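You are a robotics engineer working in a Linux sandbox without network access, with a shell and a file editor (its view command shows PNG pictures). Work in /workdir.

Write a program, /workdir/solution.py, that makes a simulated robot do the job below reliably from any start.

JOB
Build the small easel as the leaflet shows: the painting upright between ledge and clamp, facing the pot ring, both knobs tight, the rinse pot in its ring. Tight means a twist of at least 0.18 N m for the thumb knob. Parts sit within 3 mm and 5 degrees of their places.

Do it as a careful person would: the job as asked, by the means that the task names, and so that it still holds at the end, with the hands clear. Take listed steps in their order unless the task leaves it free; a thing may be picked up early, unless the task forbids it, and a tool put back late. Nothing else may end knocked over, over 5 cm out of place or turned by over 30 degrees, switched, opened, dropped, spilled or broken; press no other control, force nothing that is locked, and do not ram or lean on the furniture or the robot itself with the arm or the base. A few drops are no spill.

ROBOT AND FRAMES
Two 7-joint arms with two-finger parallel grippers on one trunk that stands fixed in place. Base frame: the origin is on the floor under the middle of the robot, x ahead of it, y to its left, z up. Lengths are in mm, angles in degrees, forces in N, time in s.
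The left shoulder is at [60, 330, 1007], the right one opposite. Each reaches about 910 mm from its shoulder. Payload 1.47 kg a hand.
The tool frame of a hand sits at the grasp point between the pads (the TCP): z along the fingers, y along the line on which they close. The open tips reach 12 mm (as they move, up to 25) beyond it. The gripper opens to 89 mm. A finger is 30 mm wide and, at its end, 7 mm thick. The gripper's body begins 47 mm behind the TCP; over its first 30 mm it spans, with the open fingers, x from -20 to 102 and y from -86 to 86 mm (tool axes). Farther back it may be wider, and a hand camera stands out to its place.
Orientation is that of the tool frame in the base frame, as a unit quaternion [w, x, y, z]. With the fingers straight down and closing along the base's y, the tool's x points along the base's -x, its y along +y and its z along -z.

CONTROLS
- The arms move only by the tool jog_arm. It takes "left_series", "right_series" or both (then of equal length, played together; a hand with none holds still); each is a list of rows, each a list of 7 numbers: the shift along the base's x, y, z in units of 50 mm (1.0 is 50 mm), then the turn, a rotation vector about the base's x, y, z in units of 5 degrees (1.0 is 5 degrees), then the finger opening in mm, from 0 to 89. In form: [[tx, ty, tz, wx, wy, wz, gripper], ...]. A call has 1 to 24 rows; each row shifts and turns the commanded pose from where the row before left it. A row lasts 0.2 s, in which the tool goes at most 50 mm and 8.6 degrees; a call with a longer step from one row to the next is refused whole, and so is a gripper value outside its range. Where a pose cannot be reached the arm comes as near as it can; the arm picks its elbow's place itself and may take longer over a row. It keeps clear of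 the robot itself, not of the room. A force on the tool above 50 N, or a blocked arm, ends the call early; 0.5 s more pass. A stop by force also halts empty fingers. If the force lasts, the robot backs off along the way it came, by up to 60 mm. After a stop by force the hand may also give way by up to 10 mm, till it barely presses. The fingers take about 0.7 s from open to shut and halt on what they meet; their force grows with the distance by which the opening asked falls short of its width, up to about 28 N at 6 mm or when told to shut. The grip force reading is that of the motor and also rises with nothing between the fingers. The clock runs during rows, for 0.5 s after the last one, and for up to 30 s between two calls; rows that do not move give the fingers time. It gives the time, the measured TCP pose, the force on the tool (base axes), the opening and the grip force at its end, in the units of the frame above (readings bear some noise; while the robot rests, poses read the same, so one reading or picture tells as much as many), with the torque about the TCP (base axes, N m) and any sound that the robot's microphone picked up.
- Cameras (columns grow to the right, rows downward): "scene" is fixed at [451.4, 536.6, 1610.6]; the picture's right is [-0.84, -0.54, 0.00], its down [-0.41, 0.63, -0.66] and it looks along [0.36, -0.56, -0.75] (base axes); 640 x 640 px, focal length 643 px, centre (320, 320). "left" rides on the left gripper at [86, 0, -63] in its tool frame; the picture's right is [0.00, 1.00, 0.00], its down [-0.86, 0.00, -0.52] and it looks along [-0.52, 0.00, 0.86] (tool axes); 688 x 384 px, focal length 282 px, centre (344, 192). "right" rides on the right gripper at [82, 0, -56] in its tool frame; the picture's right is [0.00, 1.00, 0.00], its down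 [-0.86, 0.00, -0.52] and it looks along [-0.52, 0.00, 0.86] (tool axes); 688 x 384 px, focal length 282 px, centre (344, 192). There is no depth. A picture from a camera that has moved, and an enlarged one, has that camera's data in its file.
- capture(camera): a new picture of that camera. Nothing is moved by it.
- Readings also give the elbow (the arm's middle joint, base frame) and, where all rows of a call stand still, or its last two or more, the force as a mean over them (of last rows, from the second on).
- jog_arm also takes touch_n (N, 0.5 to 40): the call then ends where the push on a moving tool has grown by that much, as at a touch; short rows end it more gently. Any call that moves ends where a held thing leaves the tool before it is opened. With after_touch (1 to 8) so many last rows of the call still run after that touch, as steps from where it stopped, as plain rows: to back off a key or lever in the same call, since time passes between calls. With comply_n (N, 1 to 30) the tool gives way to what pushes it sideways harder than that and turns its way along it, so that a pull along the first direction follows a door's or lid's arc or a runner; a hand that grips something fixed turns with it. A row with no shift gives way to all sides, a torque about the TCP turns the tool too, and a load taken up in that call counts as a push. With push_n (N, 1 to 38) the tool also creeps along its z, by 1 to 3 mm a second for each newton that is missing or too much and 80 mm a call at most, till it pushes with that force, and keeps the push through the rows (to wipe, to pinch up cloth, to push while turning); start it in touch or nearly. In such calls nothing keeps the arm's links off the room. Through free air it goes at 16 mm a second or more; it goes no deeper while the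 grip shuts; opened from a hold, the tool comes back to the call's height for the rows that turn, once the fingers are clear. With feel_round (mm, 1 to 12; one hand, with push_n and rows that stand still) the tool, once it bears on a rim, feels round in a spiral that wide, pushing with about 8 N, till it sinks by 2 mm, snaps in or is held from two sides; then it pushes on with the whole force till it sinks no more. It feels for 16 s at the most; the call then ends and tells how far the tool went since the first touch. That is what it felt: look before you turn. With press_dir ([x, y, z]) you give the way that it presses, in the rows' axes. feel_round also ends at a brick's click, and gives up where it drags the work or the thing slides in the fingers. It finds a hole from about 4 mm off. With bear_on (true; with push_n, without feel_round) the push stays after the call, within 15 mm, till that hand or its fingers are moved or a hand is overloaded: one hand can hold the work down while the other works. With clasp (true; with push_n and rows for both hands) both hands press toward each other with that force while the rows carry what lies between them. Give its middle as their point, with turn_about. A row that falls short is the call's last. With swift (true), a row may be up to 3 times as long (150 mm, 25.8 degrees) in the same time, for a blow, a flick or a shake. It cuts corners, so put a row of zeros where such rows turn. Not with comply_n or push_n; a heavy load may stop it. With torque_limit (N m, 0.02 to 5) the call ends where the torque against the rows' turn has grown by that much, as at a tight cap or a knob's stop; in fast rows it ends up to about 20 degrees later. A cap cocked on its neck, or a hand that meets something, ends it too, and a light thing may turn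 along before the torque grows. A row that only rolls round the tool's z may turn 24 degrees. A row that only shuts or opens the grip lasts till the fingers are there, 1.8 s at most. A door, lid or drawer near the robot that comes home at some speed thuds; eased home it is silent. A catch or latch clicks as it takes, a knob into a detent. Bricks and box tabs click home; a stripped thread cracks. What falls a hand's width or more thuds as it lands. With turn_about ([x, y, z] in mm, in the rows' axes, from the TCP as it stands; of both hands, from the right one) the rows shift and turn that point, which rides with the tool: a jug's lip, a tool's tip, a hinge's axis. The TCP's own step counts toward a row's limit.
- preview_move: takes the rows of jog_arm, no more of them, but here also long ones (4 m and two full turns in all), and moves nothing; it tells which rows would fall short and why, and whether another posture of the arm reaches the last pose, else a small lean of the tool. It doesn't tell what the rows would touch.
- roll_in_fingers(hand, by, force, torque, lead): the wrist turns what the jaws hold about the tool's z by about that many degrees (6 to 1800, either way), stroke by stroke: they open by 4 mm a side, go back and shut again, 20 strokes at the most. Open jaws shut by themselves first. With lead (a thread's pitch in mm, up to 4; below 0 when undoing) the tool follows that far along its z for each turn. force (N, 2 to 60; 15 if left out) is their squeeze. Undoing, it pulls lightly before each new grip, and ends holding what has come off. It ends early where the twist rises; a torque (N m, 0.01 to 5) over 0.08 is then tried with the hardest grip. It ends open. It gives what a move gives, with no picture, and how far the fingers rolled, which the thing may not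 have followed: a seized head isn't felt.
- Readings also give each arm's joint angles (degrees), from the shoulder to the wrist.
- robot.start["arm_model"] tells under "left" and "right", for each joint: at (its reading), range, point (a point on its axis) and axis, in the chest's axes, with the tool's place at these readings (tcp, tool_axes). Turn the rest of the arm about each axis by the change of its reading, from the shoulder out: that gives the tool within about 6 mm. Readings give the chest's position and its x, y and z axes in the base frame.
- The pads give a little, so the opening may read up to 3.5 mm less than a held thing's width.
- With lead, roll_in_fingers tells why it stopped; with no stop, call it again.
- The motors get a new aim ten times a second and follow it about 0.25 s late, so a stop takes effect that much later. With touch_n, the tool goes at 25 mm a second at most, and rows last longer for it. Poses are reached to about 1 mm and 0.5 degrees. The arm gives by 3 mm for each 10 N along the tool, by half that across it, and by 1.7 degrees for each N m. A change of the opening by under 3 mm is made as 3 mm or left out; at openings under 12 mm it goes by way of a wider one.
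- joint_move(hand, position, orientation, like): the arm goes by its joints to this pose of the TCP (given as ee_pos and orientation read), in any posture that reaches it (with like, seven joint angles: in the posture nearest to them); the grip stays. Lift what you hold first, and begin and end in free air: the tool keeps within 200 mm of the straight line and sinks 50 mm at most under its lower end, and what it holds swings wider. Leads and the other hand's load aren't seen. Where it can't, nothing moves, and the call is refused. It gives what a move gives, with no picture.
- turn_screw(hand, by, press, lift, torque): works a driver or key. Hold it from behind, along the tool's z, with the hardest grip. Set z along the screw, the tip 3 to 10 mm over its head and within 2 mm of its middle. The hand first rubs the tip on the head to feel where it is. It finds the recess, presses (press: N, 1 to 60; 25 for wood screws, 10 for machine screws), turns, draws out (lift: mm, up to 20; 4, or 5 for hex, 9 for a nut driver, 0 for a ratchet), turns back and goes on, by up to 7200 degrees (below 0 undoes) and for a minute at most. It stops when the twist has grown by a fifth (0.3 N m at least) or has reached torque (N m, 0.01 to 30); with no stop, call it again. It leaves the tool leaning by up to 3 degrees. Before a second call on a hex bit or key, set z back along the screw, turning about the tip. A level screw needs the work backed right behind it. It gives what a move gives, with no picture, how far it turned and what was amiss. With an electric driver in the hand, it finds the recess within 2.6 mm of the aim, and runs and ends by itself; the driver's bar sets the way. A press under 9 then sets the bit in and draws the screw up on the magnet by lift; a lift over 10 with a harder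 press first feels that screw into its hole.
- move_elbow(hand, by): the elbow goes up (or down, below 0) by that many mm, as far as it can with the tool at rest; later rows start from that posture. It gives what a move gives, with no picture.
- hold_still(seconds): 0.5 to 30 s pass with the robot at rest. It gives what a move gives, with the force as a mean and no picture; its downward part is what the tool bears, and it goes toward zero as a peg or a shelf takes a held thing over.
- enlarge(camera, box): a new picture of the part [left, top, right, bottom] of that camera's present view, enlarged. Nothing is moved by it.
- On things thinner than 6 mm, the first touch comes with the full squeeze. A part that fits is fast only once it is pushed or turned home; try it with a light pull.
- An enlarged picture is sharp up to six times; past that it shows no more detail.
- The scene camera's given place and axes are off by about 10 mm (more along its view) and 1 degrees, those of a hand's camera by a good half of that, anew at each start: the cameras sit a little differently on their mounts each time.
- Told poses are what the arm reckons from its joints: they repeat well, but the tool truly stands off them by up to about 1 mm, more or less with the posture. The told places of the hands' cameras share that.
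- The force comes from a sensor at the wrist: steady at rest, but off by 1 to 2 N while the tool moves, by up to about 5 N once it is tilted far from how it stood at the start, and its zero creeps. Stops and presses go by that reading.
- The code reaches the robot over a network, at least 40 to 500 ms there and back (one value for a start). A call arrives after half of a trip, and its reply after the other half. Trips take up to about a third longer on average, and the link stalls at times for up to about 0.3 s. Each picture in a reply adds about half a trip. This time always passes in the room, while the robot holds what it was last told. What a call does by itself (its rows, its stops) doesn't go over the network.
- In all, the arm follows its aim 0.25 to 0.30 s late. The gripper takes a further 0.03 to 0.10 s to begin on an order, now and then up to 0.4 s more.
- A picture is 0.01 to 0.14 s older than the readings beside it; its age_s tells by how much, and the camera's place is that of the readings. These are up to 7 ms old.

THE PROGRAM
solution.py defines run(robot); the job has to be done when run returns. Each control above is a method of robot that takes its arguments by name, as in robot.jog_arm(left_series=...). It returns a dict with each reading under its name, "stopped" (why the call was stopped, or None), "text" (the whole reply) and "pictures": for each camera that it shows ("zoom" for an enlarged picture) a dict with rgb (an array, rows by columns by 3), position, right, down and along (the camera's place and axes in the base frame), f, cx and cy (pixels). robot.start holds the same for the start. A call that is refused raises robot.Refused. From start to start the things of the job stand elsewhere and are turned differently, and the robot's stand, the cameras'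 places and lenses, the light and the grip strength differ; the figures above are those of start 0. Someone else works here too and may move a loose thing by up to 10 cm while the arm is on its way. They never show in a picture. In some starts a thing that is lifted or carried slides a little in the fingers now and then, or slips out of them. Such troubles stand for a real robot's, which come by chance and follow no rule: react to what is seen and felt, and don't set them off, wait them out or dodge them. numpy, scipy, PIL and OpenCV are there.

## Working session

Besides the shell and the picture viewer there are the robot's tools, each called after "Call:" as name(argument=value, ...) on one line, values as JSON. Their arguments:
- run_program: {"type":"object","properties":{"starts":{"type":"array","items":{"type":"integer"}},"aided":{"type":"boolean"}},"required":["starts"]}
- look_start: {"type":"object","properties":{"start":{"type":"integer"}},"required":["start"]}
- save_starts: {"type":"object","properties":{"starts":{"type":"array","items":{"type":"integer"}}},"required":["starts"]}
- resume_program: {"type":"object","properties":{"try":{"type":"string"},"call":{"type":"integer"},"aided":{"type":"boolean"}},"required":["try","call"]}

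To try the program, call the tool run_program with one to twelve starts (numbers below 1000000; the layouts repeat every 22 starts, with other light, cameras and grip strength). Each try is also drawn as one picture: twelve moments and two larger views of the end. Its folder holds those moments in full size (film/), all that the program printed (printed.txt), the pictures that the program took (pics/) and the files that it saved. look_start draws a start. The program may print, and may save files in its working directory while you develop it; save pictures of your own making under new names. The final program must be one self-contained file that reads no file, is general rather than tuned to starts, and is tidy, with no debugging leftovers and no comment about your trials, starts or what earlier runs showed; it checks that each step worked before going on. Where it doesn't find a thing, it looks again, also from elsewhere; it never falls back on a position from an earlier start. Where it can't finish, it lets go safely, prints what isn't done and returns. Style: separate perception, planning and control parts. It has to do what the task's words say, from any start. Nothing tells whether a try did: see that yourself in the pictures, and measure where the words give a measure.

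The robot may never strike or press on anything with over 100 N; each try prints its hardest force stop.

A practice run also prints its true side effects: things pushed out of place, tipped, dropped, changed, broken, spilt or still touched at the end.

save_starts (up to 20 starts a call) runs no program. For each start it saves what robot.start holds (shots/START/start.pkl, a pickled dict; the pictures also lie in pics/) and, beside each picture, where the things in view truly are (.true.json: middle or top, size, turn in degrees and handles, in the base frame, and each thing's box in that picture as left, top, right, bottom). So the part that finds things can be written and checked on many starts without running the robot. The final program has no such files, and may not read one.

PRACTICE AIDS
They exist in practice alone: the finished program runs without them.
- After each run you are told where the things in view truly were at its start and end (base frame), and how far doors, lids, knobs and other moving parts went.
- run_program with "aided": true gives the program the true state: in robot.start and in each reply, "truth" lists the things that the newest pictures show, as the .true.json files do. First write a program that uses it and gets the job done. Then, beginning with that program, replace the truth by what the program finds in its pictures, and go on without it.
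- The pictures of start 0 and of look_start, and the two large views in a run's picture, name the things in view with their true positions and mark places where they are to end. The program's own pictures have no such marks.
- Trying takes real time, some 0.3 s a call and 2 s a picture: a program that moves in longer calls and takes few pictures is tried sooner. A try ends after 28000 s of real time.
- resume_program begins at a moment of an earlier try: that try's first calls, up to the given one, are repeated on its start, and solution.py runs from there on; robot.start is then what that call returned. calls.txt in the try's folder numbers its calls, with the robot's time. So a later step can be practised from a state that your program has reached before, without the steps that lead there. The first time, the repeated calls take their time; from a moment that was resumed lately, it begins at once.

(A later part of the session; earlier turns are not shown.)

Call:
run_program(starts=[95,97,99,101,103,105,108,110], aided=true)

```text
start 95: the program ran to its end; ended at 659 s after 342 calls; force stops 0; side effects: none; picture: runs/038_start95/film.png
truly, at the start (base frame, mm): easel base middle [666.0, -99.0, 769.0], turned -112.0 degrees; easel mast middle [653.0, 76.0, 748.0], turned -91.0 degrees; spacer block middle [528.0, 130.0, 753.0], turned -71.0 degrees; easel mast middle [670.0, -276.0, 748.0], turned -91.0 degrees; spacer block middle [527.0, 215.0, 753.0], turned -112.0 degrees; canvas ledge middle [739.0, 159.0, 750.0], turned 2.0 degrees; balloon painting middle [866.0, -421.0, 813.0], turned -72.0 degrees; canvas clamp middle [588.0, -347.0, 750.0], turned 9.0 degrees; head rail middle [604.0, -471.0, 747.0], turned 6.0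 degrees; rinse pot middle [784.0, 289.0, 765.0], turned -77.0 degrees; thumb knob middle [580.0, 145.0, 749.0], turned -106.0 degrees; thumb knob middle [720.0, 324.0, 749.0], turned -63.0 degrees
truly, at the end (base frame, mm): easel base middle [605.0, -86.0, 769.0], turned 20.0 degrees; easel mast middle [644.0, -27.0, 889.0], turned -70.0 degrees; spacer block middle [545.0, -80.0, 807.0], turned -70.0 degrees; easel mast middle [541.0, -64.0, 889.0], turned -160.0 degrees; spacer block middle [648.0, -42.0, 807.0], turned -70.0 degrees; canvas ledge middle [598.0, -63.0, 832.0], turned 20.0 degrees; balloon painting middle [598.0, -60.0, 901.0], turned 20.0 degrees; canvas clamp middle [624.0, -187.0, 764.0], turned -21.0 degrees; head rail middle [604.0, -471.0, 747.0], turned 6.0 degrees; rinse pot middle [784.0, 289.0, 765.0], turned -77.0 degrees; thumb knob middle [580.0, 145.0, 749.0], turned -106.0 degrees; thumb knob middle [720.0, 324.0, 749.0], turned -63.0 degrees; canvas stand middle [857.0, -424.0, 760.0], turned -73.0 degrees
Trouble: the mast slipped out of the right hand
Trouble: the mast slipped out of the right hand
Trouble: no mast is to be seen
Trouble: the mast lies elsewhere
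Trouble: the clamp slipped out of the right hand
Trouble: the clamp cannot be reached
Trouble: the clamp cannot be reached
Trouble: the clamp cannot be reached
Trouble: the clamp cannot be reached
Trouble: the clamp cannot be reached
Trouble: the clamp cannot be reached
Trouble: the clamp cannot be reached
Not done: clamp, rail, knob, knob, pot

start 97: the program ran to its end; ended at 1221 s after 547 calls; force stops 0; side effects: none; picture: runs/038_start97/film.png
truly, at the start (base frame, mm): easel base middle [651.0, -95.0, 769.0], turned -72.0 degrees; easel mast middle [686.0, 75.0, 748.0], turned -90.0 degrees; spacer block middle [539.0, 181.0, 753.0], turned -111.0 degrees; easel mast middle [642.0, -272.0, 748.0], turned -91.0 degrees; spacer block middle [547.0, 309.0, 753.0], turned -124.0 degrees; canvas ledge middle [694.0, 142.0, 750.0], turned -8.0 degrees; balloon painting middle [825.0, -412.0, 813.0], turned -126.0 degrees; canvas clamp middle [644.0, -352.0, 750.0], turned -9.0 degrees; head rail middle [642.0, -458.0, 747.0], turned 15.0 degrees; rinse pot middle [741.0, 249.0, 765.0], turned -75.0 degrees; thumb knob middle [666.0, 233.0, 749.0], turned -101.0 degrees; thumb knob middle [665.0, 319.0, 749.0], turned -100.0 degrees
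truly, at the end (base frame, mm): easel base middle [606.0, -98.0, 769.0], turned 30.0 degrees; easel mast middle [632.0, -34.0, 889.0], turned -60.0 degrees; spacer block middle [545.0, -103.0, 807.0], turned -150.0 degrees; easel mast middle [537.0, -90.0, 889.0], turned 30.0 degrees; spacer block middle [640.0, -48.0, 807.0], turned -60.0 degrees; canvas ledge middle [594.0, -78.0, 832.0], turned 30.0 degrees; balloon painting middle [592.0, -74.0, 901.0], turned 30.0 degrees; canvas clamp middle [580.0, -55.0, 966.0], turned 30.0 degrees; head rail middle [574.0, -43.0, 1002.0], turned 31.0 degrees; rinse pot middle [694.0, -111.0, 781.0], turned 4.0 degrees; thumb knob middle [524.0, -68.0, 1017.0], turned -146.0 degrees; thumb knob middle [620.0, -12.0, 1017.0], turned 167.0 degrees; canvas stand middle [819.0, -409.0, 760.0], turned -126.0 degrees
Trouble: the mast slipped out of the left hand
Trouble: the clamp slipped out of the right hand
Trouble: no clamp is to be seen
The easel is built.

start 99: the program ran to its end; ended at 1125 s after 528 calls; force stops 0; side effects: none; picture: runs/038_start99/film.png
truly, at the start (base frame, mm): easel base middle [729.0, -106.0, 769.0], turned -74.0 degrees; easel mast middle [733.0, 67.0, 748.0], turned -93.0 degrees; spacer block middle [527.0, 139.0, 753.0], turned -105.0 degrees; easel mast middle [671.0, -280.0, 748.0], turned -92.0 degrees; spacer block middle [617.0, 229.0, 753.0], turned -72.0 degrees; canvas ledge middle [754.0, 148.0, 750.0], turned -5.0 degrees; balloon painting middle [907.0, -341.0, 813.0], turned -129.0 degrees; canvas clamp middle [587.0, -343.0, 750.0], turned 5.0 degrees; head rail middle [745.0, -476.0, 747.0], turned -27.0 degrees; rinse pot middle [733.0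, 286.0, 765.0], turned -104.0 degrees; thumb knob middle [675.0, 220.0, 749.0], turned -83.0 degrees; thumb knob middle [647.0, 304.0, 749.0], turned -119.0 degrees
truly, at the end (base frame, mm): easel base middle [606.0, -85.0, 769.0], turned 24.0 degrees; easel mast middle [538.0, -70.0, 889.0], turned -65.0 degrees; spacer block middle [645.0, -39.0, 807.0], turned -66.0 degrees; easel mast middle [638.0, -24.0, 889.0], turned 115.0 degrees; spacer block middle [545.0, -84.0, 807.0], turned -156.0 degrees; canvas ledge middle [596.0, -64.0, 832.0], turned 24.0 degrees; balloon painting middle [594.0, -60.0, 901.0], turned 25.0 degrees; canvas clamp middle [585.0, -39.0, 966.0], turned 25.0 degrees; head rail middle [579.0, -27.0, 1002.0], turned 25.0 degrees; rinse pot middle [693.0, -107.0, 781.0], turned -30.0 degrees; thumb knob middle [528.0, -47.0, 1017.0], turned -159.0 degrees; thumb knob middle [628.0, -2.0, 1017.0], turned 154.0 degrees
Trouble: the mast slipped out of the right hand
Trouble: the mast slipped out of the right hand
Trouble: the clamp slipped out of the right hand
The easel is built.

start 101: the program ran to its end; ended at 1230 s after 562 calls; force stops 0; side effects: none; picture: runs/038_start101/film.png
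truly, at the start (base frame, mm): easel base middle [650.0, -84.0, 769.0], turned -81.0 degrees; easel mast middle [686.0, 75.0, 748.0], turned -90.0 degrees; spacer block middle [590.0, 223.0, 753.0], turned -78.0 degrees; easel mast middle [687.0, -245.0, 748.0], turned -91.0 degrees; spacer block middle [538.0, 240.0, 753.0], turned -107.0 degrees; canvas ledge middle [640.0, 145.0, 750.0], turned -8.0 degrees; balloon painting middle [866.0, -461.0, 813.0], turned -59.0 degrees; canvas clamp middle [648.0, -337.0, 750.0], turned -6.0 degrees; head rail middle [600.0, -464.0, 747.0], turned 1.0 degrees; rinse pot middle [761.0, 246.0, 765.0], turned -128.0 degrees; thumb knob middle [650.0, 233.0, 749.0], turned -91.0 degrees; thumb knob middle [801.0, 150.0, 749.0], turned -104.0 degrees
truly, at the end (base frame, mm): easel base middle [604.0, -98.0, 769.0], turned 25.0 degrees; easel mast middle [537.0, -84.0, 889.0], turned -66.0 degrees; spacer block middle [543.0, -98.0, 807.0], turned -155.0 degrees; easel mast middle [636.0, -37.0, 889.0], turned 25.0 degrees; spacer block middle [643.0, -51.0, 807.0], turned 25.0 degrees; canvas ledge middle [595.0, -77.0, 832.0], turned 25.0 degrees; balloon painting middle [592.0, -74.0, 901.0], turned 25.0 degrees; canvas clamp middle [583.0, -53.0, 966.0], turned 25.0 degrees; head rail middle [577.0, -41.0, 1002.0], turned 26.0 degrees; rinse pot middle [692.0, -119.0, 781.0], turned -52.0 degrees; thumb knob middle [625.0, -15.0, 1017.0], turned -172.0 degrees; thumb knob middle [527.0, -61.0, 1017.0], turned 83.0 degrees
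Trouble: the mast slipped out of the left hand
Trouble: the mast slipped out of the left hand
Trouble: the clamp slipped out of the right hand
The easel is built.

start 103: the program ran to its end; ended at 1195 s after 591 calls; force stops 0; side effects: none; picture: runs/038_start103/film.png
truly, at the start (base frame, mm): easel base middle [653.0, -103.0, 769.0], turned -91.0 degrees; easel mast middle [668.0, 74.0, 748.0], turned -99.0 degrees; spacer block middle [593.0, 236.0, 753.0], turned -85.0 degrees; easel mast middle [726.0, -265.0, 748.0], turned -88.0 degrees; spacer block middle [533.0, 286.0, 753.0], turned -118.0 degrees; canvas ledge middle [627.0, 152.0, 750.0], turned -1.0 degrees; balloon painting middle [830.0, -395.0, 813.0], turned -63.0 degrees; canvas clamp middle [601.0, -349.0, 750.0], turned 8.0 degrees; head rail middle [596.0, -448.0, 747.0], turned -22.0 degrees; rinse pot middle [753.0, 222.0, 765.0], turned -79.0 degrees; thumb knob middle [657.0, 216.0, 749.0], turned -92.0 degrees; thumb knob middle [680.0, 314.0, 749.0], turned -71.0 degrees
truly, at the end (base frame, mm): easel base middle [605.0, -92.0, 769.0], turned 20.0 degrees; easel mast middle [539.0, -72.0, 889.0], turned -160.0 degrees; spacer block middle [648.0, -49.0, 807.0], turned -70.0 degrees; easel mast middle [642.0, -34.0, 889.0], turned 20.0 degrees; spacer block middle [544.0, -87.0, 807.0], turned -160.0 degrees; canvas ledge middle [597.0, -70.0, 832.0], turned 20.0 degrees; balloon painting middle [597.0, -66.0, 901.0], turned 20.0 degrees; canvas clamp middle [587.0, -45.0, 966.0], turned 20.0 degrees; head rail middle [583.0, -32.0, 1001.0], turned 20.0 degrees; rinse pot middle [690.0, -120.0, 781.0], turned -19.0 degrees; thumb knob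 middle [531.0, -48.0, 1017.0], turned -176.0 degrees; thumb knob middle [633.0, -11.0, 1017.0], turned -156.0 degrees; canvas stand middle [830.0, -395.0, 760.0], turned -63.0 degrees
Trouble: the mast slipped out of the right hand
Trouble: the mast lies elsewhere
Trouble: the mast slipped out of the right hand
Trouble: the clamp slipped out of the right hand
The easel is built.

start 105: the program ran to its end; ended at 596 s after 282 calls; force stops 0; side effects: none; picture: runs/038_start105/film.png
truly, at the start (base frame, mm): easel base middle [697.0, -105.0, 769.0], turned -83.0 degrees; easel mast middle [688.0, 62.0, 748.0], turned -95.0 degrees; spacer block middle [518.0, 140.0, 753.0], turned -100.0 degrees; easel mast middle [640.0, -284.0, 748.0], turned -99.0 degrees; spacer block middle [584.0, 315.0, 753.0], turned -85.0 degrees; canvas ledge middle [671.0, 151.0, 750.0], turned -5.0 degrees; balloon painting middle [890.0, -335.0, 813.0], turned -101.0 degrees; canvas clamp middle [686.0, -358.0, 750.0], turned 2.0 degrees; head rail middle [771.0, -478.0, 747.0], turned 12.0 degrees; rinse pot middle [764.0, 293.0, 765.0], turned -94.0 degrees; thumb knob middle [688.0, 232.0, 749.0], turned -72.0 degrees; thumb knob middle [669.0, 331.0, 749.0], turned -96.0 degrees
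truly, at the end (base frame, mm): easel base middle [605.0, -112.0, 769.0], turned 25.0 degrees; easel mast middle [638.0, -50.0, 889.0], turned -65.0 degrees; spacer block middle [644.0, -65.0, 807.0], turned -65.0 degrees; easel mast middle [538.0, -96.0, 889.0], turned -65.0 degrees; spacer block middle [544.0, -111.0, 807.0], turned -65.0 degrees; canvas ledge middle [596.0, -90.0, 832.0], turned 25.0 degrees; balloon painting middle [594.0, -87.0, 901.0], turned 25.0 degrees; canvas clamp middle [679.0, -208.0, 776.0], turned -3.0 degrees; head rail middle [771.0, -478.0, 747.0], turned 12.0 degrees; rinse pot middle [764.0, 293.0, 765.0], turned -94.0 degrees; thumb knob middle [688.0, 232.0, 749.0], turned -72.0 degrees; thumb knob middle [669.0, 331.0, 749.0], turned -96.0 degrees
Trouble: the mast slipped out of the right hand
Trouble: the mast slipped out of the right hand
Trouble: the clamp slipped out of the right hand
Trouble: the clamp cannot be reached
Trouble: the clamp cannot be reached
Trouble: the clamp cannot be reached
Trouble: the clamp cannot be reached
Trouble: the clamp cannot be reached
Trouble: the clamp cannot be reached
Trouble: the clamp cannot be reached
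Not done: clamp, rail, knob, knob, pot

start 108: the program ran to its end; ended at 1046 s after 477 calls; force stops 0; side effects: none; picture: runs/038_start108/film.png
truly, at the start (base frame, mm): easel base middle [661.0, -88.0, 769.0], turned -81.0 degrees; easel mast middle [686.0, 75.0, 748.0], turned -90.0 degrees; spacer block middle [566.0, 217.0, 753.0], turned -76.0 degrees; easel mast middle [655.0, -265.0, 748.0], turned -99.0 degrees; spacer block middle [671.0, 300.0, 753.0], turned -109.0 degrees; canvas ledge middle [679.0, 133.0, 750.0], turned 4.0 degrees; balloon painting middle [866.0, -436.0, 813.0], turned -94.0 degrees; canvas clamp middle [713.0, -352.0, 750.0], turned 13.0 degrees; head rail middle [627.0, -470.0, 747.0], turned -14.0 degrees; rinse pot middle [741.0, 246.0, 765.0], turned -95.0 degrees; thumb knob middle [681.0, 206.0, 749.0], turned -97.0 degrees; thumb knob middle [746.0, 312.0, 749.0], turned -97.0 degrees
truly, at the end (base frame, mm): easel base middle [607.0, -97.0, 769.0], turned 19.0 degrees; easel mast middle [541.0, -75.0, 889.0], turned -161.0 degrees; spacer block middle [650.0, -54.0, 807.0], turned -71.0 degrees; easel mast middle [645.0, -39.0, 889.0], turned 19.0 degrees; spacer block middle [546.0, -90.0, 807.0], turned -71.0 degrees; canvas ledge middle [600.0, -74.0, 832.0], turned 19.0 degrees; balloon painting middle [598.0, -71.0, 901.0], turned 19.0 degrees; canvas clamp middle [591.0, -49.0, 966.0], turned 19.0 degrees; head rail middle [586.0, -36.0, 1002.0], turned 20.0 degrees; rinse pot middle [691.0, -126.0, 781.0], turned -33.0 degrees; thumb knob middle [636.0, -16.0, 1017.0], turned -109.0 degrees; thumb knob middle [533.0, -52.0, 1017.0], turned 151.0 degrees; canvas stand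 middle [856.0, -436.0, 760.0], turned -94.0 degrees
Trouble: the mast lies elsewhere
Trouble: the mast slipped out of the left hand
Trouble: the mast slipped out of the right hand
The easel is built.

start 110: the program ran to its end; ended at 1496 s after 751 calls; force stops 0; side effects: none; picture: runs/038_start110/film.png
truly, at the start (base frame, mm): easel base middle [721.0, -96.0, 769.0], turned -83.0 degrees; easel mast middle [709.0, 83.0, 748.0], turned -94.0 degrees; spacer block middle [592.0, 213.0, 753.0], turned -94.0 degrees; easel mast middle [659.0, -267.0, 748.0], turned -91.0 degrees; spacer block middle [527.0, 209.0, 753.0], turned -88.0 degrees; canvas ledge middle [670.0, 155.0, 750.0], turned 0.0 degrees; balloon painting middle [929.0, -385.0, 813.0], turned -110.0 degrees; canvas clamp middle [645.0, -334.0, 750.0], turned 5.0 degrees; head rail middle [700.0, -462.0, 747.0], turned 2.0 degrees; rinse pot middle [741.0, 288.0, 765.0], turned -65.0 degrees; thumb knob middle [716.0, 224.0, 749.0], turned -81.0 degrees; thumb knob middle [645.0, 235.0, 749.0], turned -103.0 degrees
truly, at the end (base frame, mm): easel base middle [604.0, -75.0, 769.0], turned 25.0 degrees; easel mast middle [537.0, -60.0, 889.0], turned 114.0 degrees; spacer block middle [543.0, -74.0, 807.0], turned -66.0 degrees; easel mast middle [637.0, -14.0, 889.0], turned -155.0 degrees; spacer block middle [644.0, -29.0, 807.0], turned -65.0 degrees; canvas ledge middle [595.0, -54.0, 832.0], turned 25.0 degrees; balloon painting middle [593.0, -50.0, 901.0], turned 25.0 degrees; canvas clamp middle [583.0, -30.0, 966.0], turned 25.0 degrees; head rail middle [577.0, -17.0, 1002.0], turned 25.0 degrees; rinse pot middle [691.0, -97.0, 781.0],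 turned 4.0 degrees; thumb knob middle [526.0, -37.0, 1017.0], turned -156.0 degrees; thumb knob middle [626.0, 9.0, 1017.0], turned 177.0 degrees
Trouble: the mast slipped out of the right hand
Trouble: the mast slipped out of the right hand
Trouble: the mast slipped out of the right hand
Trouble: the mast is not where it was
Trouble: the mast lies elsewhere
Trouble: the mast slipped out of the left hand
Trouble: the mast is far from where it should be
Trouble: the clamp slipped out of the right hand
Trouble: no clamp is to be seen
Trouble: the clamp could not be gripped
Trouble: the clamp could not be gripped
Trouble: the clamp lies elsewhere
The easel is built.
```

```bash
cd /workdir/runs; for s in 95 97 99 101 103 105 108 110; do echo "=== $s"; grep -E "^(#>|!!|END|# before_pick (mast|clamp)|# find_missing)" 038_start$s/log.txt | cut -c1-220 | uniq; done
```

```text
=== 95
#> drops ['mast', 'mast', 'ledge', 'clamp', 'rail']
# find_missing [] cpu 0.0
# before_pick mast [ 669.  -277.2  748.3] err [-1.  -1.2  0.3] yaw -91.0/-91.0 tilt 89.8/90 cpu 1.5
#> DROP mast [ 643.5 -182.8  817.4] u 0.34 f 0.28
!! Trouble: the mast slipped out of the right hand 
# find_missing [] cpu 15.3
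#> found mast [ 655.9 -224.1  747.8] err [-0.1 -2.1 -0.2] yaw -68.2/112.0 tilt 89.8/90 rest 0 propped False
#> truth easel mast [653.0, 76.0, 748.0] tilt 90; easel mast [656.0, -222.0, 748.0] tilt 90;
# before_pick mast [ 656.2 -223.6  748. ] err [ 0.2 -1.6 -0. ] yaw -68.0/112.0 tilt 89.7/90 cpu 1.5
#> DROP mast [ 644.4 -183.9  809.6] u 0.18 f 0.28
!! Trouble: the mast slipped out of the right hand 
# find_missing [['mast']] cpu 27.2
#> truth easel mast [653.0, 76.0, 748.0] tilt 90; easel mast [648.0, -190.0, 748.0] tilt 90;
# before_pick mast [653.1  74.9 748.2] err [ 0.1 -1.1  0.2] yaw -91.3/-91.0 tilt 89.9/90 cpu 1.4
!! Trouble: no mast is to be seen 
# find_missing [] cpu 11.7
#> found mast [ 627.6 -202.5  748.1] err [-20.4 -12.5   0.1] yaw -243.6/117.0 tilt 89.9/90 rest 0 propped False
#> truth easel mast [643.0, -28.0, 889.0] tilt 11; easel mast [648.0, -190.0, 748.0] tilt 90;
# before_pick mast [ 647.1 -191.8  748.1] err [-0.9 -1.8  0.1] yaw -63.5/117.0 tilt 90.0/90 cpu 1.6
!! Trouble: the mast lies elsewhere 
# find_missing [] cpu 0.0
# before_pick mast [ 647.4 -191.7  748.2] err [-0.6 -1.7  0.2] yaw -63.5/117.0 tilt 90.0/90 cpu 1.1
# before_pick mast [ 632.1 -261.2  748.1] err [-1.9 -1.2  0.1] yaw -80.7/99.0 tilt 89.9/90 cpu 1.5
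# before_pick clamp [ 587.7 -347.8  749.7] err [-0.3 -0.8 -0.3] yaw 9.2/9.0 tilt 0.0/0 cpu 1.1
#> DROP clamp [ 639.5 -189.6  987.5] u 0.66 f 0.17
!! Trouble: the clamp slipped out of the right hand 
# find_missing [] cpu 8.3
#> found clamp [ 624.2 -188.2  762.7] err [ 0.2 -1.2 -1.3] yaw -21.6/-21.0 tilt 11.5/168 rest 1 propped True
#> truth canvas clamp [624.0, -187.0, 764.0] tilt 168;
!! Trouble: the clamp cannot be reached 
# find_missing [] cpu 0.0
!! Trouble: the clamp cannot be reached 
# find_missing [] cpu 0.0
!! Trouble: the clamp cannot be reached 
# find_missing [] cpu 0.0
!! Trouble: the clamp cannot be reached 
# find_missing [] cpu 0.0
!! Trouble: the clamp cannot be reached 
# find_missing [] cpu 0.0
!! Trouble: the clamp cannot be reached 
# find_missing [] cpu 0.0
!! Trouble: the clamp cannot be reached 
!! Not done: clamp, rail, knob, knob, pot 
END t=659 cpu 240 mem 426
=== 97
#> drops ['mast', 'mast', 'ledge', 'clamp', 'rail']
# find_missing [] cpu 0.0
# before_pick mast [686.   74.2 748.3] err [-0.  -0.8  0.3] yaw -90.1/-90.0 tilt 89.9/90 cpu 1.5
#> DROP mast [646.8  87.9 798.9] u 0.22 f 0.17
!! Trouble: the mast slipped out of the left hand 
# find_missing [] cpu 3.9
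#> found mast [644.2  80.  748.3] err [ 0.2 -1.   0.3] yaw -92.0/-92.0 tilt 89.9/90 rest 0 propped False
#> truth easel mast [644.0, 81.0, 748.0] tilt 90; easel mast [642.0, -272.0, 748.0] tilt 90;
# before_pick mast [643.7  80.  748.4] err [-0.3 -1.   0.4] yaw -92.1/-92.0 tilt 89.9/90 cpu 1.4
# before_pick mast [ 641.6 -273.2  747.9] err [-0.4 -1.2 -0.1] yaw -91.1/-91.0 tilt 89.9/90 cpu 1.5
# before_pick clamp [ 643.5 -352.5  749.3] err [-0.5 -0.5 -0.7] yaw -9.0/-9.0 tilt 0.1/0 cpu 1.1
#> DROP clamp [ 641.4 -210.5  980.9] u 0.66 f 0.17
!! Trouble: the clamp slipped out of the right hand 
# find_missing [['clamp']] cpu 59.0
#> truth canvas clamp [650.0, -265.0, 758.0] tilt 20;
!! Trouble: no clamp is to be seen 
# find_missing [] cpu 27.9
#> found clamp [ 650.6 -261.4  759.9] err [0.6 3.6 1.9] yaw -24.8/-20.0 tilt 18.3/20 rest 0 propped True
#> truth canvas clamp [650.0, -265.0, 758.0] tilt 20;
# before_pick clamp [ 650.9 -261.2  760.2] err [0.9 3.8 2.2] yaw -25.0/-20.0 tilt 22.2/20 cpu 1.1
!! The easel is built. 
END t=1221 cpu 270 mem 442
=== 99
#> drops ['mast', 'mast', 'ledge', 'clamp', 'rail']
# find_missing [] cpu 0.0
# before_pick mast [ 671.1 -279.8  748. ] err [ 0.1  0.2 -0. ] yaw -92.3/-92.0 tilt 89.9/90 cpu 1.4
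#> DROP mast [ 651.1 -179.3  827.1] u 0.34 f 0.17
!! Trouble: the mast slipped out of the right hand 
# find_missing [] cpu 15.9
#> found mast [ 669.9 -229.9  747.8] err [ 0.9 -0.9 -0.2] yaw -70.7/116.0 tilt 89.9/90 rest 0 propped False
#> truth easel mast [733.0, 67.0, 748.0] tilt 90; easel mast [669.0, -229.0, 748.0] tilt 90;
# before_pick mast [ 669.4 -229.3  747.9] err [ 0.4 -0.3 -0.1] yaw -70.6/116.0 tilt 89.9/90 cpu 1.3
#> DROP mast [ 656.1 -170.1  818.2] u 0.22 f 0.39
!! Trouble: the mast slipped out of the right hand 
# find_missing [] cpu 4.3
#> found mast [ 681.5 -223.9  748.1] err [ 0.5 -0.9  0.1] yaw -62.1/-48.0 tilt 89.9/90 rest 0 propped False
#> truth easel mast [733.0, 67.0, 748.0] tilt 90; easel mast [681.0, -223.0, 748.0] tilt 90;
# before_pick mast [ 681.3 -223.7  748.1] err [ 0.3 -0.7  0.1] yaw -62.1/-48.0 tilt 90.0/90 cpu 1.5
# before_pick mast [733.2  66.8 748.2] err [ 0.2 -0.2  0.2] yaw -93.6/-93.0 tilt 90.0/90 cpu 1.4
# before_pick clamp [ 587.4 -342.7  749.4] err [ 0.4  0.3 -0.6] yaw 5.3/5.0 tilt 0.1/0 cpu 1.0
#> DROP clamp [ 615.2 -201.8  978.7] u 0.66 f 0.17
!! Trouble: the clamp slipped out of the right hand 
# find_missing [] cpu 7.6
#> found clamp [ 632.2 -257.1  749.8] err [ 0.2 -0.1 -0.2] yaw -6.3/-6.0 tilt 0.0/0 rest 0 propped False
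#> truth canvas clamp [632.0, -257.0, 750.0] tilt 0;
# before_pick clamp [ 631.8 -257.1  749.7] err [-0.2 -0.1 -0.3] yaw -6.3/-6.0 tilt 0.1/0 cpu 1.1
!! The easel is built. 
END t=1125 cpu 199 mem 448
=== 101
#> drops ['mast', 'mast', 'ledge', 'clamp', 'rail']
# find_missing [] cpu 0.0
# before_pick mast [686.3  74.3 748.3] err [ 0.3 -0.7  0.3] yaw -90.1/-90.0 tilt 89.9/90 cpu 1.5
#> DROP mast [651.   98.9 823.5] u 0.26 f 0.17
!! Trouble: the mast slipped out of the left hand 
# find_missing [] cpu 3.8
#> found mast [661.3  55.8 747.9] err [ 1.3 -1.2 -0.1] yaw -73.1/107.0 tilt 89.9/90 rest 0 propped False
#> truth easel mast [660.0, 57.0, 748.0] tilt 90; easel mast [687.0, -245.0, 748.0] tilt 90;
# before_pick mast [ 687.4 -245.8  747.9] err [ 0.4 -0.8 -0.1] yaw -91.0/-91.0 tilt 89.8/90 cpu 1.3
# before_pick mast [661.   56.1 748.1] err [ 1.  -0.9  0.1] yaw -73.1/107.0 tilt 90.0/90 cpu 1.5
#> DROP mast [683.6  94.9 877.3] u 0.66 f 0.17
!! Trouble: the mast slipped out of the left hand 
# find_missing [] cpu 4.3
#> found mast [710.9  -4.4 761. ] err [-0.1 -0.4 -0. ] yaw -106.6/25.0 tilt 82.7/97 rest 0 propped True
#> truth easel mast [711.0, -4.0, 761.0] tilt 97; easel mast [636.0, -37.0, 889.0] tilt 11;
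# before_pick mast [712.5  -5.8 761.3] err [ 1.5 -1.8  0.3] yaw -106.7/25.0 tilt 82.2/97 cpu 1.4
# before_pick mast [ 750.9 -199.9  748.1] err [-0.1 -1.9  0.1] yaw -68.9/21.0 tilt 89.9/90 cpu 1.5
# before_pick clamp [ 647.5 -337.8  749.3] err [-0.5 -0.8 -0.7] yaw -6.4/-6.0 tilt 0.2/0 cpu 1.1
#> DROP clamp [ 645.6 -208.1  969.9] u 0.62 f 0.12
!! Trouble: the clamp slipped out of the right hand 
# find_missing [] cpu 8.3
#> found clamp [ 632.9 -267.3  749.8] err [ 0.9 -0.3 -0.2] yaw -11.8/-12.0 tilt 0.0/0 rest 0 propped False
#> truth canvas clamp [632.0, -267.0, 750.0] tilt 0;
# before_pick clamp [ 632.4 -267.8  749.8] err [ 0.4 -0.8 -0.2] yaw -11.8/-12.0 tilt 0.1/0 cpu 1.2
!! The easel is built. 
END t=1230 cpu 196 mem 427
=== 103
#> drops ['mast', 'mast', 'ledge', 'clamp', 'rail']
# find_missing [] cpu 0.0
# before_pick mast [ 726.5 -266.   748. ] err [ 0.5 -1.   0. ] yaw -88.2/-88.0 tilt 89.8/90 cpu 1.5
#> DROP mast [ 678.4 -171.5  815. ] u 0.34 f 0.17
!! Trouble: the mast slipped out of the right hand 
# find_missing [] cpu 15.0
#> found mast [ 682.1 -224.1  748.2] err [-17.9 -13.1   0.2] yaw -236.2/124.0 tilt 90.0/90 rest 0 propped False
#> truth easel mast [668.0, 74.0, 748.0] tilt 90; easel mast [700.0, -211.0, 748.0] tilt 90;
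# before_pick mast [ 699.3 -211.7  748.5] err [-0.7 -0.7  0.5] yaw -56.3/124.0 tilt 90.0/90 cpu 1.4
!! Trouble: the mast lies elsewhere 
# find_missing [] cpu 0.0
# before_pick mast [ 699.8 -211.5  748.6] err [-0.2 -0.5  0.6] yaw -56.5/124.0 tilt 90.0/90 cpu 1.3
#> DROP mast [ 677.2 -174.2  808.1] u 0.18 f 0.28
!! Trouble: the mast slipped out of the right hand 
# find_missing [] cpu 4.2
#> found mast [ 710.4 -220.4  748. ] err [ 0.4 -1.4 -0. ] yaw -61.3/-61.0 tilt 90.0/90 rest 0 propped False
#> truth easel mast [668.0, 74.0, 748.0] tilt 90; easel mast [710.0, -219.0, 748.0] tilt 90;
# before_pick mast [ 710.2 -220.1  748.1] err [ 0.2 -1.1  0.1] yaw -61.5/-61.0 tilt 89.9/90 cpu 1.3
# before_pick mast [668.2  74.7 748.3] err [0.2 0.7 0.3] yaw -98.9/-99.0 tilt 90.0/90 cpu 1.5
# before_pick clamp [ 600.8 -348.8  749.2] err [-0.2  0.2 -0.8] yaw 7.7/8.0 tilt 0.1/0 cpu 1.0
#> DROP clamp [ 624.4 -203.7  978.5] u 0.66 f 0.12
!! Trouble: the clamp slipped out of the right hand 
# find_missing [] cpu 36.2
#> found clamp [ 624.9 -210.4  756.9] err [ 0.9  0.6 -1.1] yaw 12.1/12.0 tilt 20.2/20 rest 0 propped True
#> truth canvas clamp [624.0, -211.0, 758.0] tilt 20;
# before_pick clamp [ 624.2 -210.6  758.3] err [0.2 0.4 0.3] yaw 12.3/12.0 tilt 20.4/20 cpu 1.2
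!! The easel is built. 
END t=1195 cpu 254 mem 426
=== 105
#> drops ['mast', 'mast', 'ledge', 'clamp', 'rail']
# find_missing [] cpu 0.0
# before_pick mast [687.5  61.9 748.1] err [-0.5 -0.1  0.1] yaw -95.5/-95.0 tilt 90.0/90 cpu 1.3
# before_pick mast [ 639.6 -284.6  748.2] err [-0.4 -0.6  0.2] yaw -99.2/-99.0 tilt 89.9/90 cpu 1.2
#> DROP mast [ 616.  -217.2  888.3] u 0.62 f 0.33
!! Trouble: the mast slipped out of the right hand 
# find_missing [] cpu 3.8
#> found mast [ 638.2 -249.1  748.1] err [-0.8 -0.1  0.1] yaw -65.4/114.0 tilt 89.9/90 rest 0 propped False
#> truth easel mast [637.0, -51.0, 889.0] tilt 11; easel mast [639.0, -249.0, 748.0] tilt 90;
# before_pick mast [ 638.2 -249.1  748. ] err [-0.8 -0.1  0. ] yaw -65.4/114.0 tilt 90.0/90 cpu 1.4
#> DROP mast [ 611.1 -230.8  815.8] u 0.26 f 0.22
!! Trouble: the mast slipped out of the right hand 
# find_missing [] cpu 3.9
#> found mast [ 619.  -236.5  747.9] err [ 0.  -0.5 -0.1] yaw -62.0/107.0 tilt 89.9/90 rest 0 propped False
#> truth easel mast [637.0, -51.0, 889.0] tilt 11; easel mast [619.0, -236.0, 748.0] tilt 90;
# before_pick mast [ 618.6 -236.6  748.1] err [-0.4 -0.6  0.1] yaw -62.0/107.0 tilt 90.0/90 cpu 1.5
# before_pick clamp [ 686.  -358.2  749.7] err [-0.  -0.2 -0.3] yaw 2.4/2.0 tilt 0.1/0 cpu 1.1
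#> DROP clamp [ 659.5 -210.1  993.4] u 0.70 f 0.12
!! Trouble: the clamp slipped out of the right hand 
# find_missing [] cpu 8.4
#> found clamp [ 679.1 -210.5  773. ] err [ 0.1 -2.5 -3. ] yaw -1.7/-3.0 tilt 82.0/78 rest 3 propped True
#> truth canvas clamp [679.0, -208.0, 776.0] tilt 78;
!! Trouble: the clamp cannot be reached 
# find_missing [] cpu 0.0
!! Trouble: the clamp cannot be reached 
# find_missing [] cpu 0.0
!! Trouble: the clamp cannot be reached 
# find_missing [] cpu 0.0
!! Trouble: the clamp cannot be reached 
# find_missing [] cpu 0.0
!! Trouble: the clamp cannot be reached 
# find_missing [] cpu 0.0
!! Trouble: the clamp cannot be reached 
# find_missing [] cpu 0.0
!! Trouble: the clamp cannot be reached 
!! Not done: clamp, rail, knob, knob, pot 
END t=596 cpu 169 mem 457
=== 108
#> drops ['mast', 'mast', 'ledge', 'clamp', 'rail']
# find_missing [] cpu 0.0
# before_pick mast [ 694.5 -240.2  748. ] err [-31.5   4.8   0. ] yaw -98.9/-99.0 tilt 90.0/90 cpu 1.5
!! Trouble: the mast lies elsewhere 
# find_missing [] cpu 0.0
# before_pick mast [ 694.7 -240.1  748. ] err [-31.3   4.9   0. ] yaw -98.8/-99.0 tilt 89.9/90 cpu 1.4
# before_pick mast [685.2  76.3 747.9] err [-0.8  1.3 -0.1] yaw -89.9/-90.0 tilt 90.0/90 cpu 1.3
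#> DROP mast [635.4  25.6 841.3] u 0.34 f 0.22
!! Trouble: the mast slipped out of the left hand 
# find_missing [] cpu 4.1
#> found mast [646.4  66.3 748.1] err [-0.6  1.3  0.1] yaw -99.7/80.0 tilt 89.9/90 rest 0 propped False
#> truth easel mast [647.0, 65.0, 748.0] tilt 90; easel mast [645.0, -39.0, 889.0] tilt 11;
# before_pick mast [646.2  65.8 748.2] err [-0.8  0.8  0.2] yaw -99.8/80.0 tilt 89.9/90 cpu 1.5
#> DROP mast [665.7  95.2 916.9] u 0.26 f 0.17
!! Trouble: the mast slipped out of the right hand 
# find_missing [] cpu 4.1
#> found mast [655.   64.4 747.9] err [-0.   1.4 -0.1] yaw -98.7/-99.0 tilt 89.9/90 rest 0 propped False
#> truth easel mast [655.0, 63.0, 748.0] tilt 90; easel mast [645.0, -39.0, 889.0] tilt 11;
# before_pick mast [655.   64.8 747.7] err [-0.   1.8 -0.3] yaw -98.6/-99.0 tilt 89.9/90 cpu 1.5
# before_pick clamp [ 713.5 -351.3  749.6] err [ 0.5  0.7 -0.4] yaw 13.4/13.0 tilt 0.1/0 cpu 1.1
!! The easel is built. 
END t=1046 cpu 176 mem 423
=== 110
#> drops ['mast', 'mast', 'ledge', 'clamp', 'rail']
# find_missing [] cpu 0.0
# before_pick mast [ 658.8 -266.2  747.9] err [-0.2  0.8 -0.1] yaw -91.2/-91.0 tilt 89.9/90 cpu 1.4
!! Trouble: the mast slipped out of the right hand 
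# find_missing [] cpu 3.6
#> found mast [ 664.2 -263.6  748. ] err [ 0.2  0.4 -0. ] yaw -91.3/-91.0 tilt 90.0/90 rest 0 propped False
#> truth easel mast [709.0, 83.0, 748.0] tilt 90; easel mast [664.0, -264.0, 748.0] tilt 90;
# before_pick mast [ 663.9 -263.8  748. ] err [-0.1  0.2 -0. ] yaw -91.3/-91.0 tilt 89.9/90 cpu 1.5
#> DROP mast [ 649.1 -159.3  824.7] u 0.34 f 0.33
!! Trouble: the mast slipped out of the right hand 
# find_missing [] cpu 15.4
#> found mast [ 683.8 -207.9  748.2] err [-0.2  0.1  0.2] yaw -60.3/120.0 tilt 90.0/90 rest 0 propped False
#> truth easel mast [709.0, 83.0, 748.0] tilt 90; easel mast [684.0, -208.0, 748.0] tilt 90;
# before_pick mast [ 684.  -207.8  748. ] err [ 0.   0.2 -0. ] yaw -60.3/120.0 tilt 89.9/90 cpu 1.4
#> DROP mast [ 666.1 -163.4  807.7] u 0.18 f 0.22
!! Trouble: the mast slipped out of the right hand 
# find_missing [] cpu 4.1
#> found mast [701.8  87.4 761.8] err [-7.2  4.4 13.8] yaw -92.4/-94.0 tilt 89.3/90 rest 0 propped True
#> truth easel mast [709.0, 83.0, 748.0] tilt 90; easel mast [681.0, -176.0, 748.0] tilt 90;
!! Trouble: the mast is not where it was 
# find_missing [] cpu 11.8
#> found mast [ 681.2 -176.   747.8] err [ 0.2  0.  -0.2] yaw -60.6/119.0 tilt 89.9/90 rest 0 propped False
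#> truth easel mast [709.0, 83.0, 748.0] tilt 90; easel mast [681.0, -176.0, 748.0] tilt 90;
# before_pick mast [683.6 102.5 748.1] err [-0.4  1.5  0.1] yaw -96.0/-96.0 tilt 90.0/90 cpu 1.5
!! Trouble: the mast lies elsewhere 
# find_missing [] cpu 0.0
# before_pick mast [ 680.8 -176.2  747.7] err [-0.2 -0.2 -0.3] yaw -60.7/119.0 tilt 89.8/90 cpu 1.4
# before_pick mast [683.4 102.7 748.2] err [-0.6  1.7  0.2] yaw -96.0/-96.0 tilt 89.9/90 cpu 1.4
!! Trouble: the mast slipped out of the left hand 
# find_missing [] cpu 3.7
#> found mast [ 582.  -155.6  786.1] err [-11.   18.4   6.1] yaw 31.3/115.0 tilt 73.2/107 rest 0 propped True
#> truth easel mast [593.0, -174.0, 780.0] tilt 107; easel mast [637.0, -15.0, 889.0] tilt 11;
# before_pick mast [ 582.2 -155.6  787.6] err [-10.8  18.4   7.6] yaw 31.5/115.0 tilt 73.8/107 cpu 1.4
!! Trouble: the mast is far from where it should be 
# find_missing [] cpu 0.0
# before_pick mast [ 793.5 -140.8  747.8] err [ 0.5  0.2 -0.2] yaw -37.8/-135.0 tilt 90.0/90 cpu 1.4
# before_pick clamp [ 645.  -333.4  749.2] err [-0.   0.6 -0.8] yaw 5.3/5.0 tilt 0.0/0 cpu 1.2
#> DROP clamp [ 642.7 -181.4  991. ] u 0.70 f 0.12
!! Trouble: the clamp slipped out of the right hand 
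# find_missing [['clamp']] cpu 58.8
#> truth canvas clamp [652.0, -241.0, 758.0] tilt 20;
!! Trouble: no clamp is to be seen 
# find_missing [] cpu 55.3
#> found clamp [ 651.5 -240.5  749.9] err [-0.5  0.5 -8.1] yaw -39.0/-39.0 tilt 0.1/20 rest 0 propped False
#> truth canvas clamp [652.0, -241.0, 758.0] tilt 20;
# before_pick clamp [ 651.3 -241.   749.8] err [-0.7  0.  -8.2] yaw -38.9/-39.0 tilt 0.0/20 cpu 1.2
!! Trouble: the clamp could not be gripped 
# find_missing [] cpu 0.0
# before_pick clamp [ 650.9 -243.1  749.7] err [-0.1 -1.1 -8.3] yaw -39.2/-39.0 tilt 0.0/20 cpu 1.0
!! Trouble: the clamp could not be gripped 
# find_missing [] cpu 0.0
# before_pick clamp [ 640.1 -234.4  758.5] err [-9.9  9.6  0.5] yaw -39.0/-39.0 tilt 19.9/20 cpu 2.1
!! Trouble: the clamp lies elsewhere 
# find_missing [] cpu 0.0
# before_pick clamp [ 638.6 -233.2  758. ] err [-11.4  10.8   0. ] yaw -39.0/-39.0 tilt 19.8/20 cpu 1.3
!! The easel is built. 
END t=1496 cpu 355 mem 444
```

View /workdir/runs/038_start95/film.png

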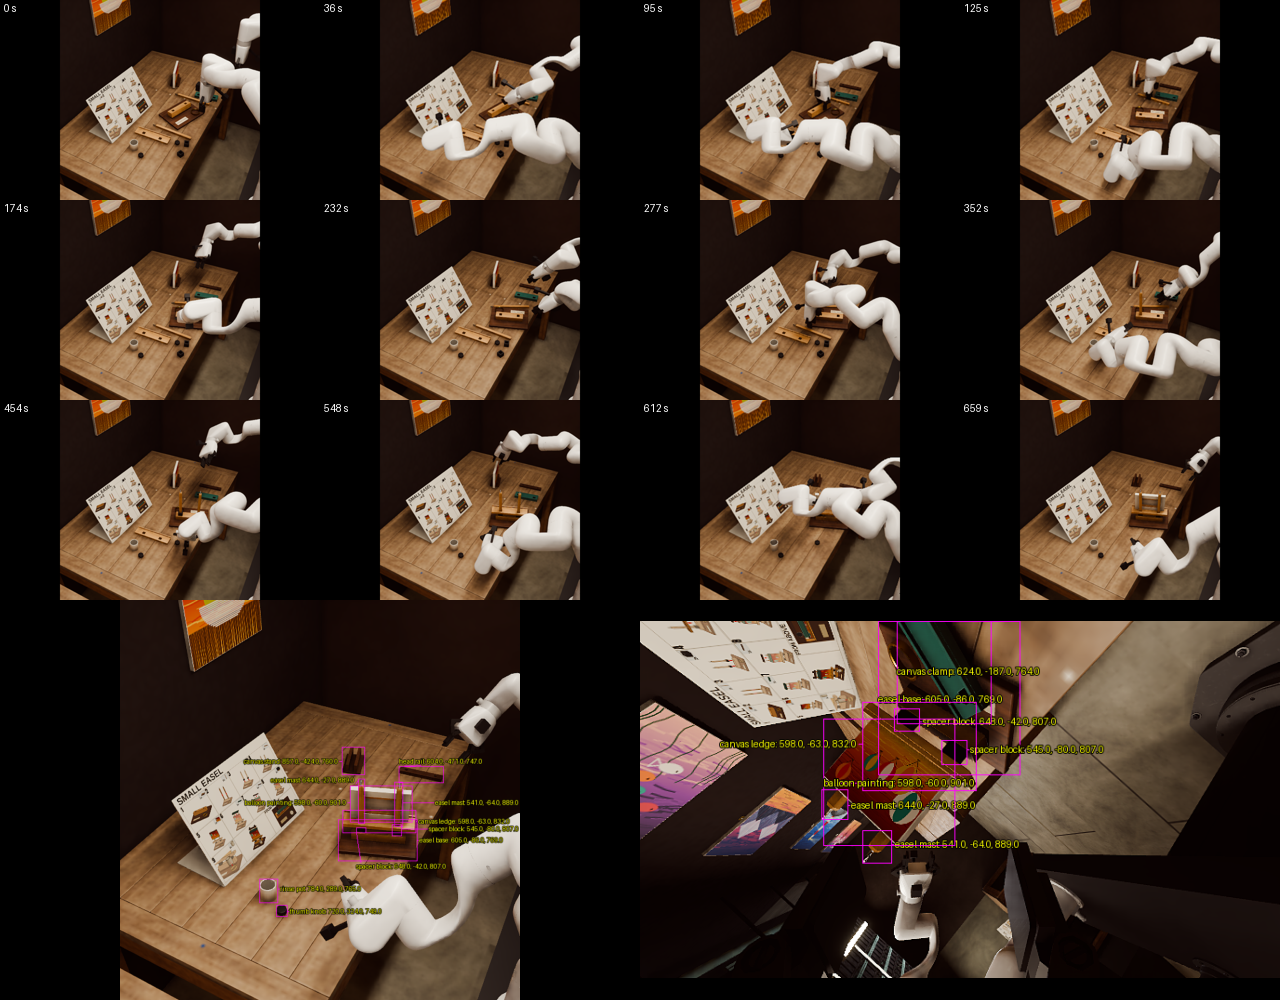

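```bash
cd /workdir/dev; sed -n 60,260p src/10_parts.py
```

```text
            for si, sj in itertools.product((0, 1), repeat=2):
                a = ends.copy()
                a[:, i], a[:, j] = ends[si, i], ends[sj, j]
                if not skip(a.mean(0)):
                    self.add_edge(*apply(T, a), T[:3, i] * (2 * si - 1), T[:3, j] * (2 * sj - 1),
                                  spacing)
        counts = np.round((ends[1] - ends[0]) / (5 * spacing)).astype(int)
        for k, side in itertools.product(range(3), (0, 1)):
            spans = [np.linspace(a, b, 2 * n + 1)[1::2] for a, b, n in zip(*ends, counts)]
            spans[k] = [ends[side, k]]
            if paint and all(len(span) for span in spans):
                self.add_skin(apply(T, list(itertools.product(*spans))), T[:3, k] * (2 * side - 1),
                              paint)

    def add_rectangle(self, middle, width, depth, up=1, T=np.eye(4), spacing=3.5):
        """The rim of a hole, or a label, in a face that looks up or down."""
        corners = apply(T, np.add(middle, np.array(
            [[-1, -1, 0], [1, -1, 0], [1, 1, 0], [-1, 1, 0]]) * [width / 2, depth / 2, 0]))
        for k in range(4):
            self.add_edge(corners[k - 1], corners[k], T[:3, 2] * up, T[:3, 2] * up, spacing)

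    def add_circle(self, middle, radius, up=1, outer=False, n=24):
        for angle in np.arange(n) * 360 / n:
            d = heading(angle)
            row = np.r_[middle + radius * d, np.cross(Z, d), Z * up, d if outer else Z * up, 0]
            self.edges = np.vstack([self.edges, row])

    def add_drum(self, radius, bottom, top, paint, rims=(-1, 1), spacing=3.):
        self.boxes.append(box((-radius, -radius, bottom), (radius, radius, top)))
        self.solids.append(box(*np.array([[-1, -1, 0], [1, 1, 0]]) * radius * .7
                               + [Z * bottom, Z * top]))
        for side in (-1, 1):
            self.add_edge(Z * bottom, Z * top, 0 * Z, 0 * Z, spacing, side * radius)
            if side in rims:
                self.add_circle(Z * (top if side > 0 else bottom), radius, side, True,
                                int(np.clip(2 * radius, 8, 32)))
        for d in [heading(angle) for angle in range(0, 360, 45)] if paint else []:
            self.add_skin([radius * d + Z * (bottom + top) / 2], d, paint)

    def finish(self, *turns):
        """Completes the shape; the turns are the ways it lies on a table, the usual one first."""
        corners = np.concatenate([corners_of(*b) for b in self.boxes])
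        self.middle = (corners.min(0) + corners.max(0)) / 2
        self.radius = norm(corners - self.middle, axis=1).max()
        self.rests = []
        for T in (turns or (np.eye(4),)):
            middle = apply(T, self.middle)
            self.rests.append(shift(-middle[0], -middle[1], -apply(T, corners)[:, 2].min()) @ T)
        self.balls = fill_with_balls(self.boxes)
        return self

    def rest_like(self, T):
        """The number of the way of lying that is nearest to the pose T."""
        return int(np.argmax([max((T @ S)[2, :3] @ rest[2, :3] for S in self.same)
                              for rest in self.rests]))


def flat(T):
    """The pose on the table that is nearest to T."""
    return shift(*T[:2, 3], TABLE_Z) @ turn(Z, yaw_of(T[:, 0]))


def spins(n):
    return [turn(Z, 360 * k / n) for k in range(n)]


def base_shape():
    s = Shape()
    s.add_box((-119.6, -92.1, 0), (119.6, 92.1, 15), None, spacing=10, skip=lambda m: m[2] < 10)
    s.add_box((-85, -20, -33), (85, 20, 0), "light", MAST_FRAME, skip=lambda m: m[2] < -30)
    for side in (-1, 1):
        s.add_rectangle((side * MAST_X, 0, 0), 16.5, 16.5, T=MAST_FRAME)
    s.add_rectangle((-50, -56, 16.3), 90.5, 30.5, spacing=6)
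    for radius in (25.6, 29):
        s.add_circle(apply(RING, (0, 0, 12)), radius)
    s.boxes.append(box((-29, -29, 0), (29, 29, 12), RING))
    s.add_skin([(x, y, 16) for x in (-107, -55, 15, 108) for y in (-82, -22, 80)], Z, "dark")
    s.add_skin([(x, -47, 16) for x in (-80, -60, -40, -20)], Z, "white")
    s.grips = [(MAST_FRAME[:3, 1], 40, [apply(MAST_FRAME, (x, 0, -12)) for x in (0, -25, 25)])]
    return s.finish()


def stud_shape(s):
    s.add_drum(2.9, MAST_WOOD, MAST_TIP, None, rims=(1,), spacing=1.5)
    return s


def mast_shape():
    s = Shape()
    s.add_box((-8, -8, 6), (8, 8, MAST_WOOD - 6), "light", spacing=5,
              skip=lambda m: abs(m[2] - MAST_WOOD / 2) > 9)
    for T in spins(4):
        side, beside = T[:3, 0], T[:3, 1]
        for z, up in ((0, -1), (MAST_WOOD, 1)):
            end, slope = 6 * side + z * Z, side + Z * up / 3
            s.add_edge(end - 6 * beside, end + 6 * beside, Z * up, slope, spacing=2)
            s.add_edge(end + 6 * beside, end + 2 * side + 8 * beside - 6 * up * Z,
                       slope, beside + Z * up / 3)
    s.solids.append(box((-6, -6, 0), (6, 6, MAST_WOOD)))
    s.boxes = [box((-8, -8, 0), (8, 8, MAST_WOOD))]
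    stud_shape(s)
    s.grips = [(axis, 16, [Z * z for z in (130, 110, 90, 150)]) for axis in (X, Y)]
    s.same = spins(4)
    return s.finish(turn(Y, 90))


def spacer_shape():
    s = Shape()
    s.add_box((-13.9, -13.9, 0), (13.9, 13.9, 26), "black", spacing=3)
    s.add_rectangle((0, 0, 26), 17.6, 17.6)
    s.add_rectangle((0, 0, 0), 17.6, 17.6, -1)
    s.grips = [(axis, 28, [Z * 13]) for axis in (X, Y)]
    s.same = spins(4) + [T @ shift(z=26) @ turn(X, 180) for T in spins(4)]
    return s.finish(np.eye(4), turn(X, 90))


def ledge_shape():
    s = Shape()
    s.add_box((-110, -34, 0), (110, 18, 14), "light", skip=lambda m: m[1] < -33 and m[2] > 13)
    s.add_box((-110, -34, 14), (110, -29.5, 21), None, skip=lambda m: m[2] < 15)
    for side, (z, up) in itertools.product((-1, 1), ((0, -1), (14, 1))):
        s.add_rectangle((side * MAST_X, 0, z), 18, 18, up, spacing=2.5)
    s.grips = [(Y, 52, [np.array([x, -8, 7]) for x in (0, -40, 40, -80, 80, -92, 92)])]
    return s.finish(np.eye(4), turn(X, 180), turn(X, 90), turn(X, -90))


def clamp_shape():
    s = Shape()
    s.add_box((-80, -32.7, 0), (80, 17.8, 20), "green", skip=lambda m: m[2] < 1 and abs(m[0]) > 70)
    for side in (-1, 1):
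        s.add_rectangle((side * MAST_X, 0, 20), 18, 18, spacing=2.5)
        s.add_rectangle((side * MAST_X, 0, 6), 18, 18, -1, spacing=2.5)
        s.add_edge((side * 80, -28.7, 6), (side * 80, 13.8, 6), X * side, -Z)
    for y, side in ((-28.7, 1), (13.8, -1)):
        s.add_edge((-80, y, 0), (80, y, 0), Y * side, -Z)
    s.solids = [box((-80, -32.7, 6), (80, 17.8, 20)), box((-80, -32.7, 0), (80, -28.7, 6)),
                box((-80, 13.8, 0), (80, 17.8, 6))]
    s.grips = [(Y, 51, [np.array([x, -7.5, 12]) for x in (0, -20, 20)])]
    return s.finish(np.eye(4), turn(X, 180), turn(X, 90), turn(X, -90))


def rail_shape():
    s = Shape()
    s.add_box((-80, -13, 0), (80, 13, 14), "dark", spacing=5)
    for side, (z, up) in itertools.product((-1, 1), ((0, -1), (14, 1))):
        s.add_circle(np.array([side * MAST_X, 0, z]), 5, up, n=10)
    points = [np.array([x, 0, 7]) for x in (0, -20, 20)]
    s.grips = [(Y, 26, points), (Z, 14, points)]
    s.same = spins(2) + [T @ shift(z=14) @ turn(X, 180) for T in spins(2)]
    return s.finish(np.eye(4), turn(X, 90))


def painting_shape(thickness=17.):
    s, half = Shape(), thickness / 2
    s.add_box((-90, -half, 0), (90, half, 130), None)
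    s.add_skin([(x, 0, 130) for x in range(-80, 81, 20)], Z, "white")
    for side in (-1, 1):
        s.add_skin([(side * 90, 0, z) for z in (30, 70, 110)], X * side, "white")
    for side, paint in ((-1, "red"), (1, "linen")):
        s.add_skin([(x, side * half, z) for x in range(-45, 46, 18) for z in (114, 124)], Y * side, paint)
    s.grips = [(Y, 17, [np.array([x, 0, 118]) for x in (0, -25, 25, -50, 50, -72, 72)])]
    return s.finish(np.eye(4), turn(X, -90), turn(X, 90))


def stand_shape():
    s = Shape()
    s.add_box((-60, -35, 0), (60, 35, 8), "dark")
    for side in (-1, 1):
        s.add_box((-60, min(side * 9.5, side * 21), 8), (60, max(side * 9.5, side * 21), 40), "dark",
                  skip=lambda m: m[2] < 9)
    s.same = spins(2)
    return s.finish()


def knob_shape():
    s = Shape()
    s.add_drum(14.4, 5, 18, "black")
    s.add_drum(9, 0, 5, None, rims=(-1,))
    s.add_circle(0 * Z, 3, -1, n=6)
    round_about = np.array([heading(angle) for angle in range(0, 360, 45)])
    s.add_skin(np.vstack([10 * round_about, 5 * round_about[::2]]) + Z * 18, Z, "black")
    s.add_skin(12 * round_about + Z * 5, -Z, "black")
    s.add_skin(6 * round_about[::2], -Z, "brass")
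    s.grips = [(heading(a), 29, [Z * 12]) for a in np.arange(0, 180, 22.5)]
    s.same = spins(16)
    return s.finish(np.eye(4), turn(X, 180), turn(X, 90))


def pot_shape():
    s = Shape()
    s.add_drum(23.5, 2, 50, "white", spacing=5)
    s.boxes = [box((-23.5, -23.5, 0), (23.5, 23.5, 50))]
    s.add_circle(Z * 50, 20.5)
    round_about = np.array([heading(angle) for angle in range(0, 360, 30)])
    s.add_skin(np.vstack([22 * round_about, 15 * round_about[::2]]) + Z * 50, Z, "white")
    s.add_skin(15 * round_about, -Z, "white")
    s.grips = [(heading(a), 47, [Z * 36]) for a in np.arange(0, 180, 22.5)]
    s.same = spins(16)
    return s.finish(np.eye(4), turn(X, 180), turn(X, 90))
```

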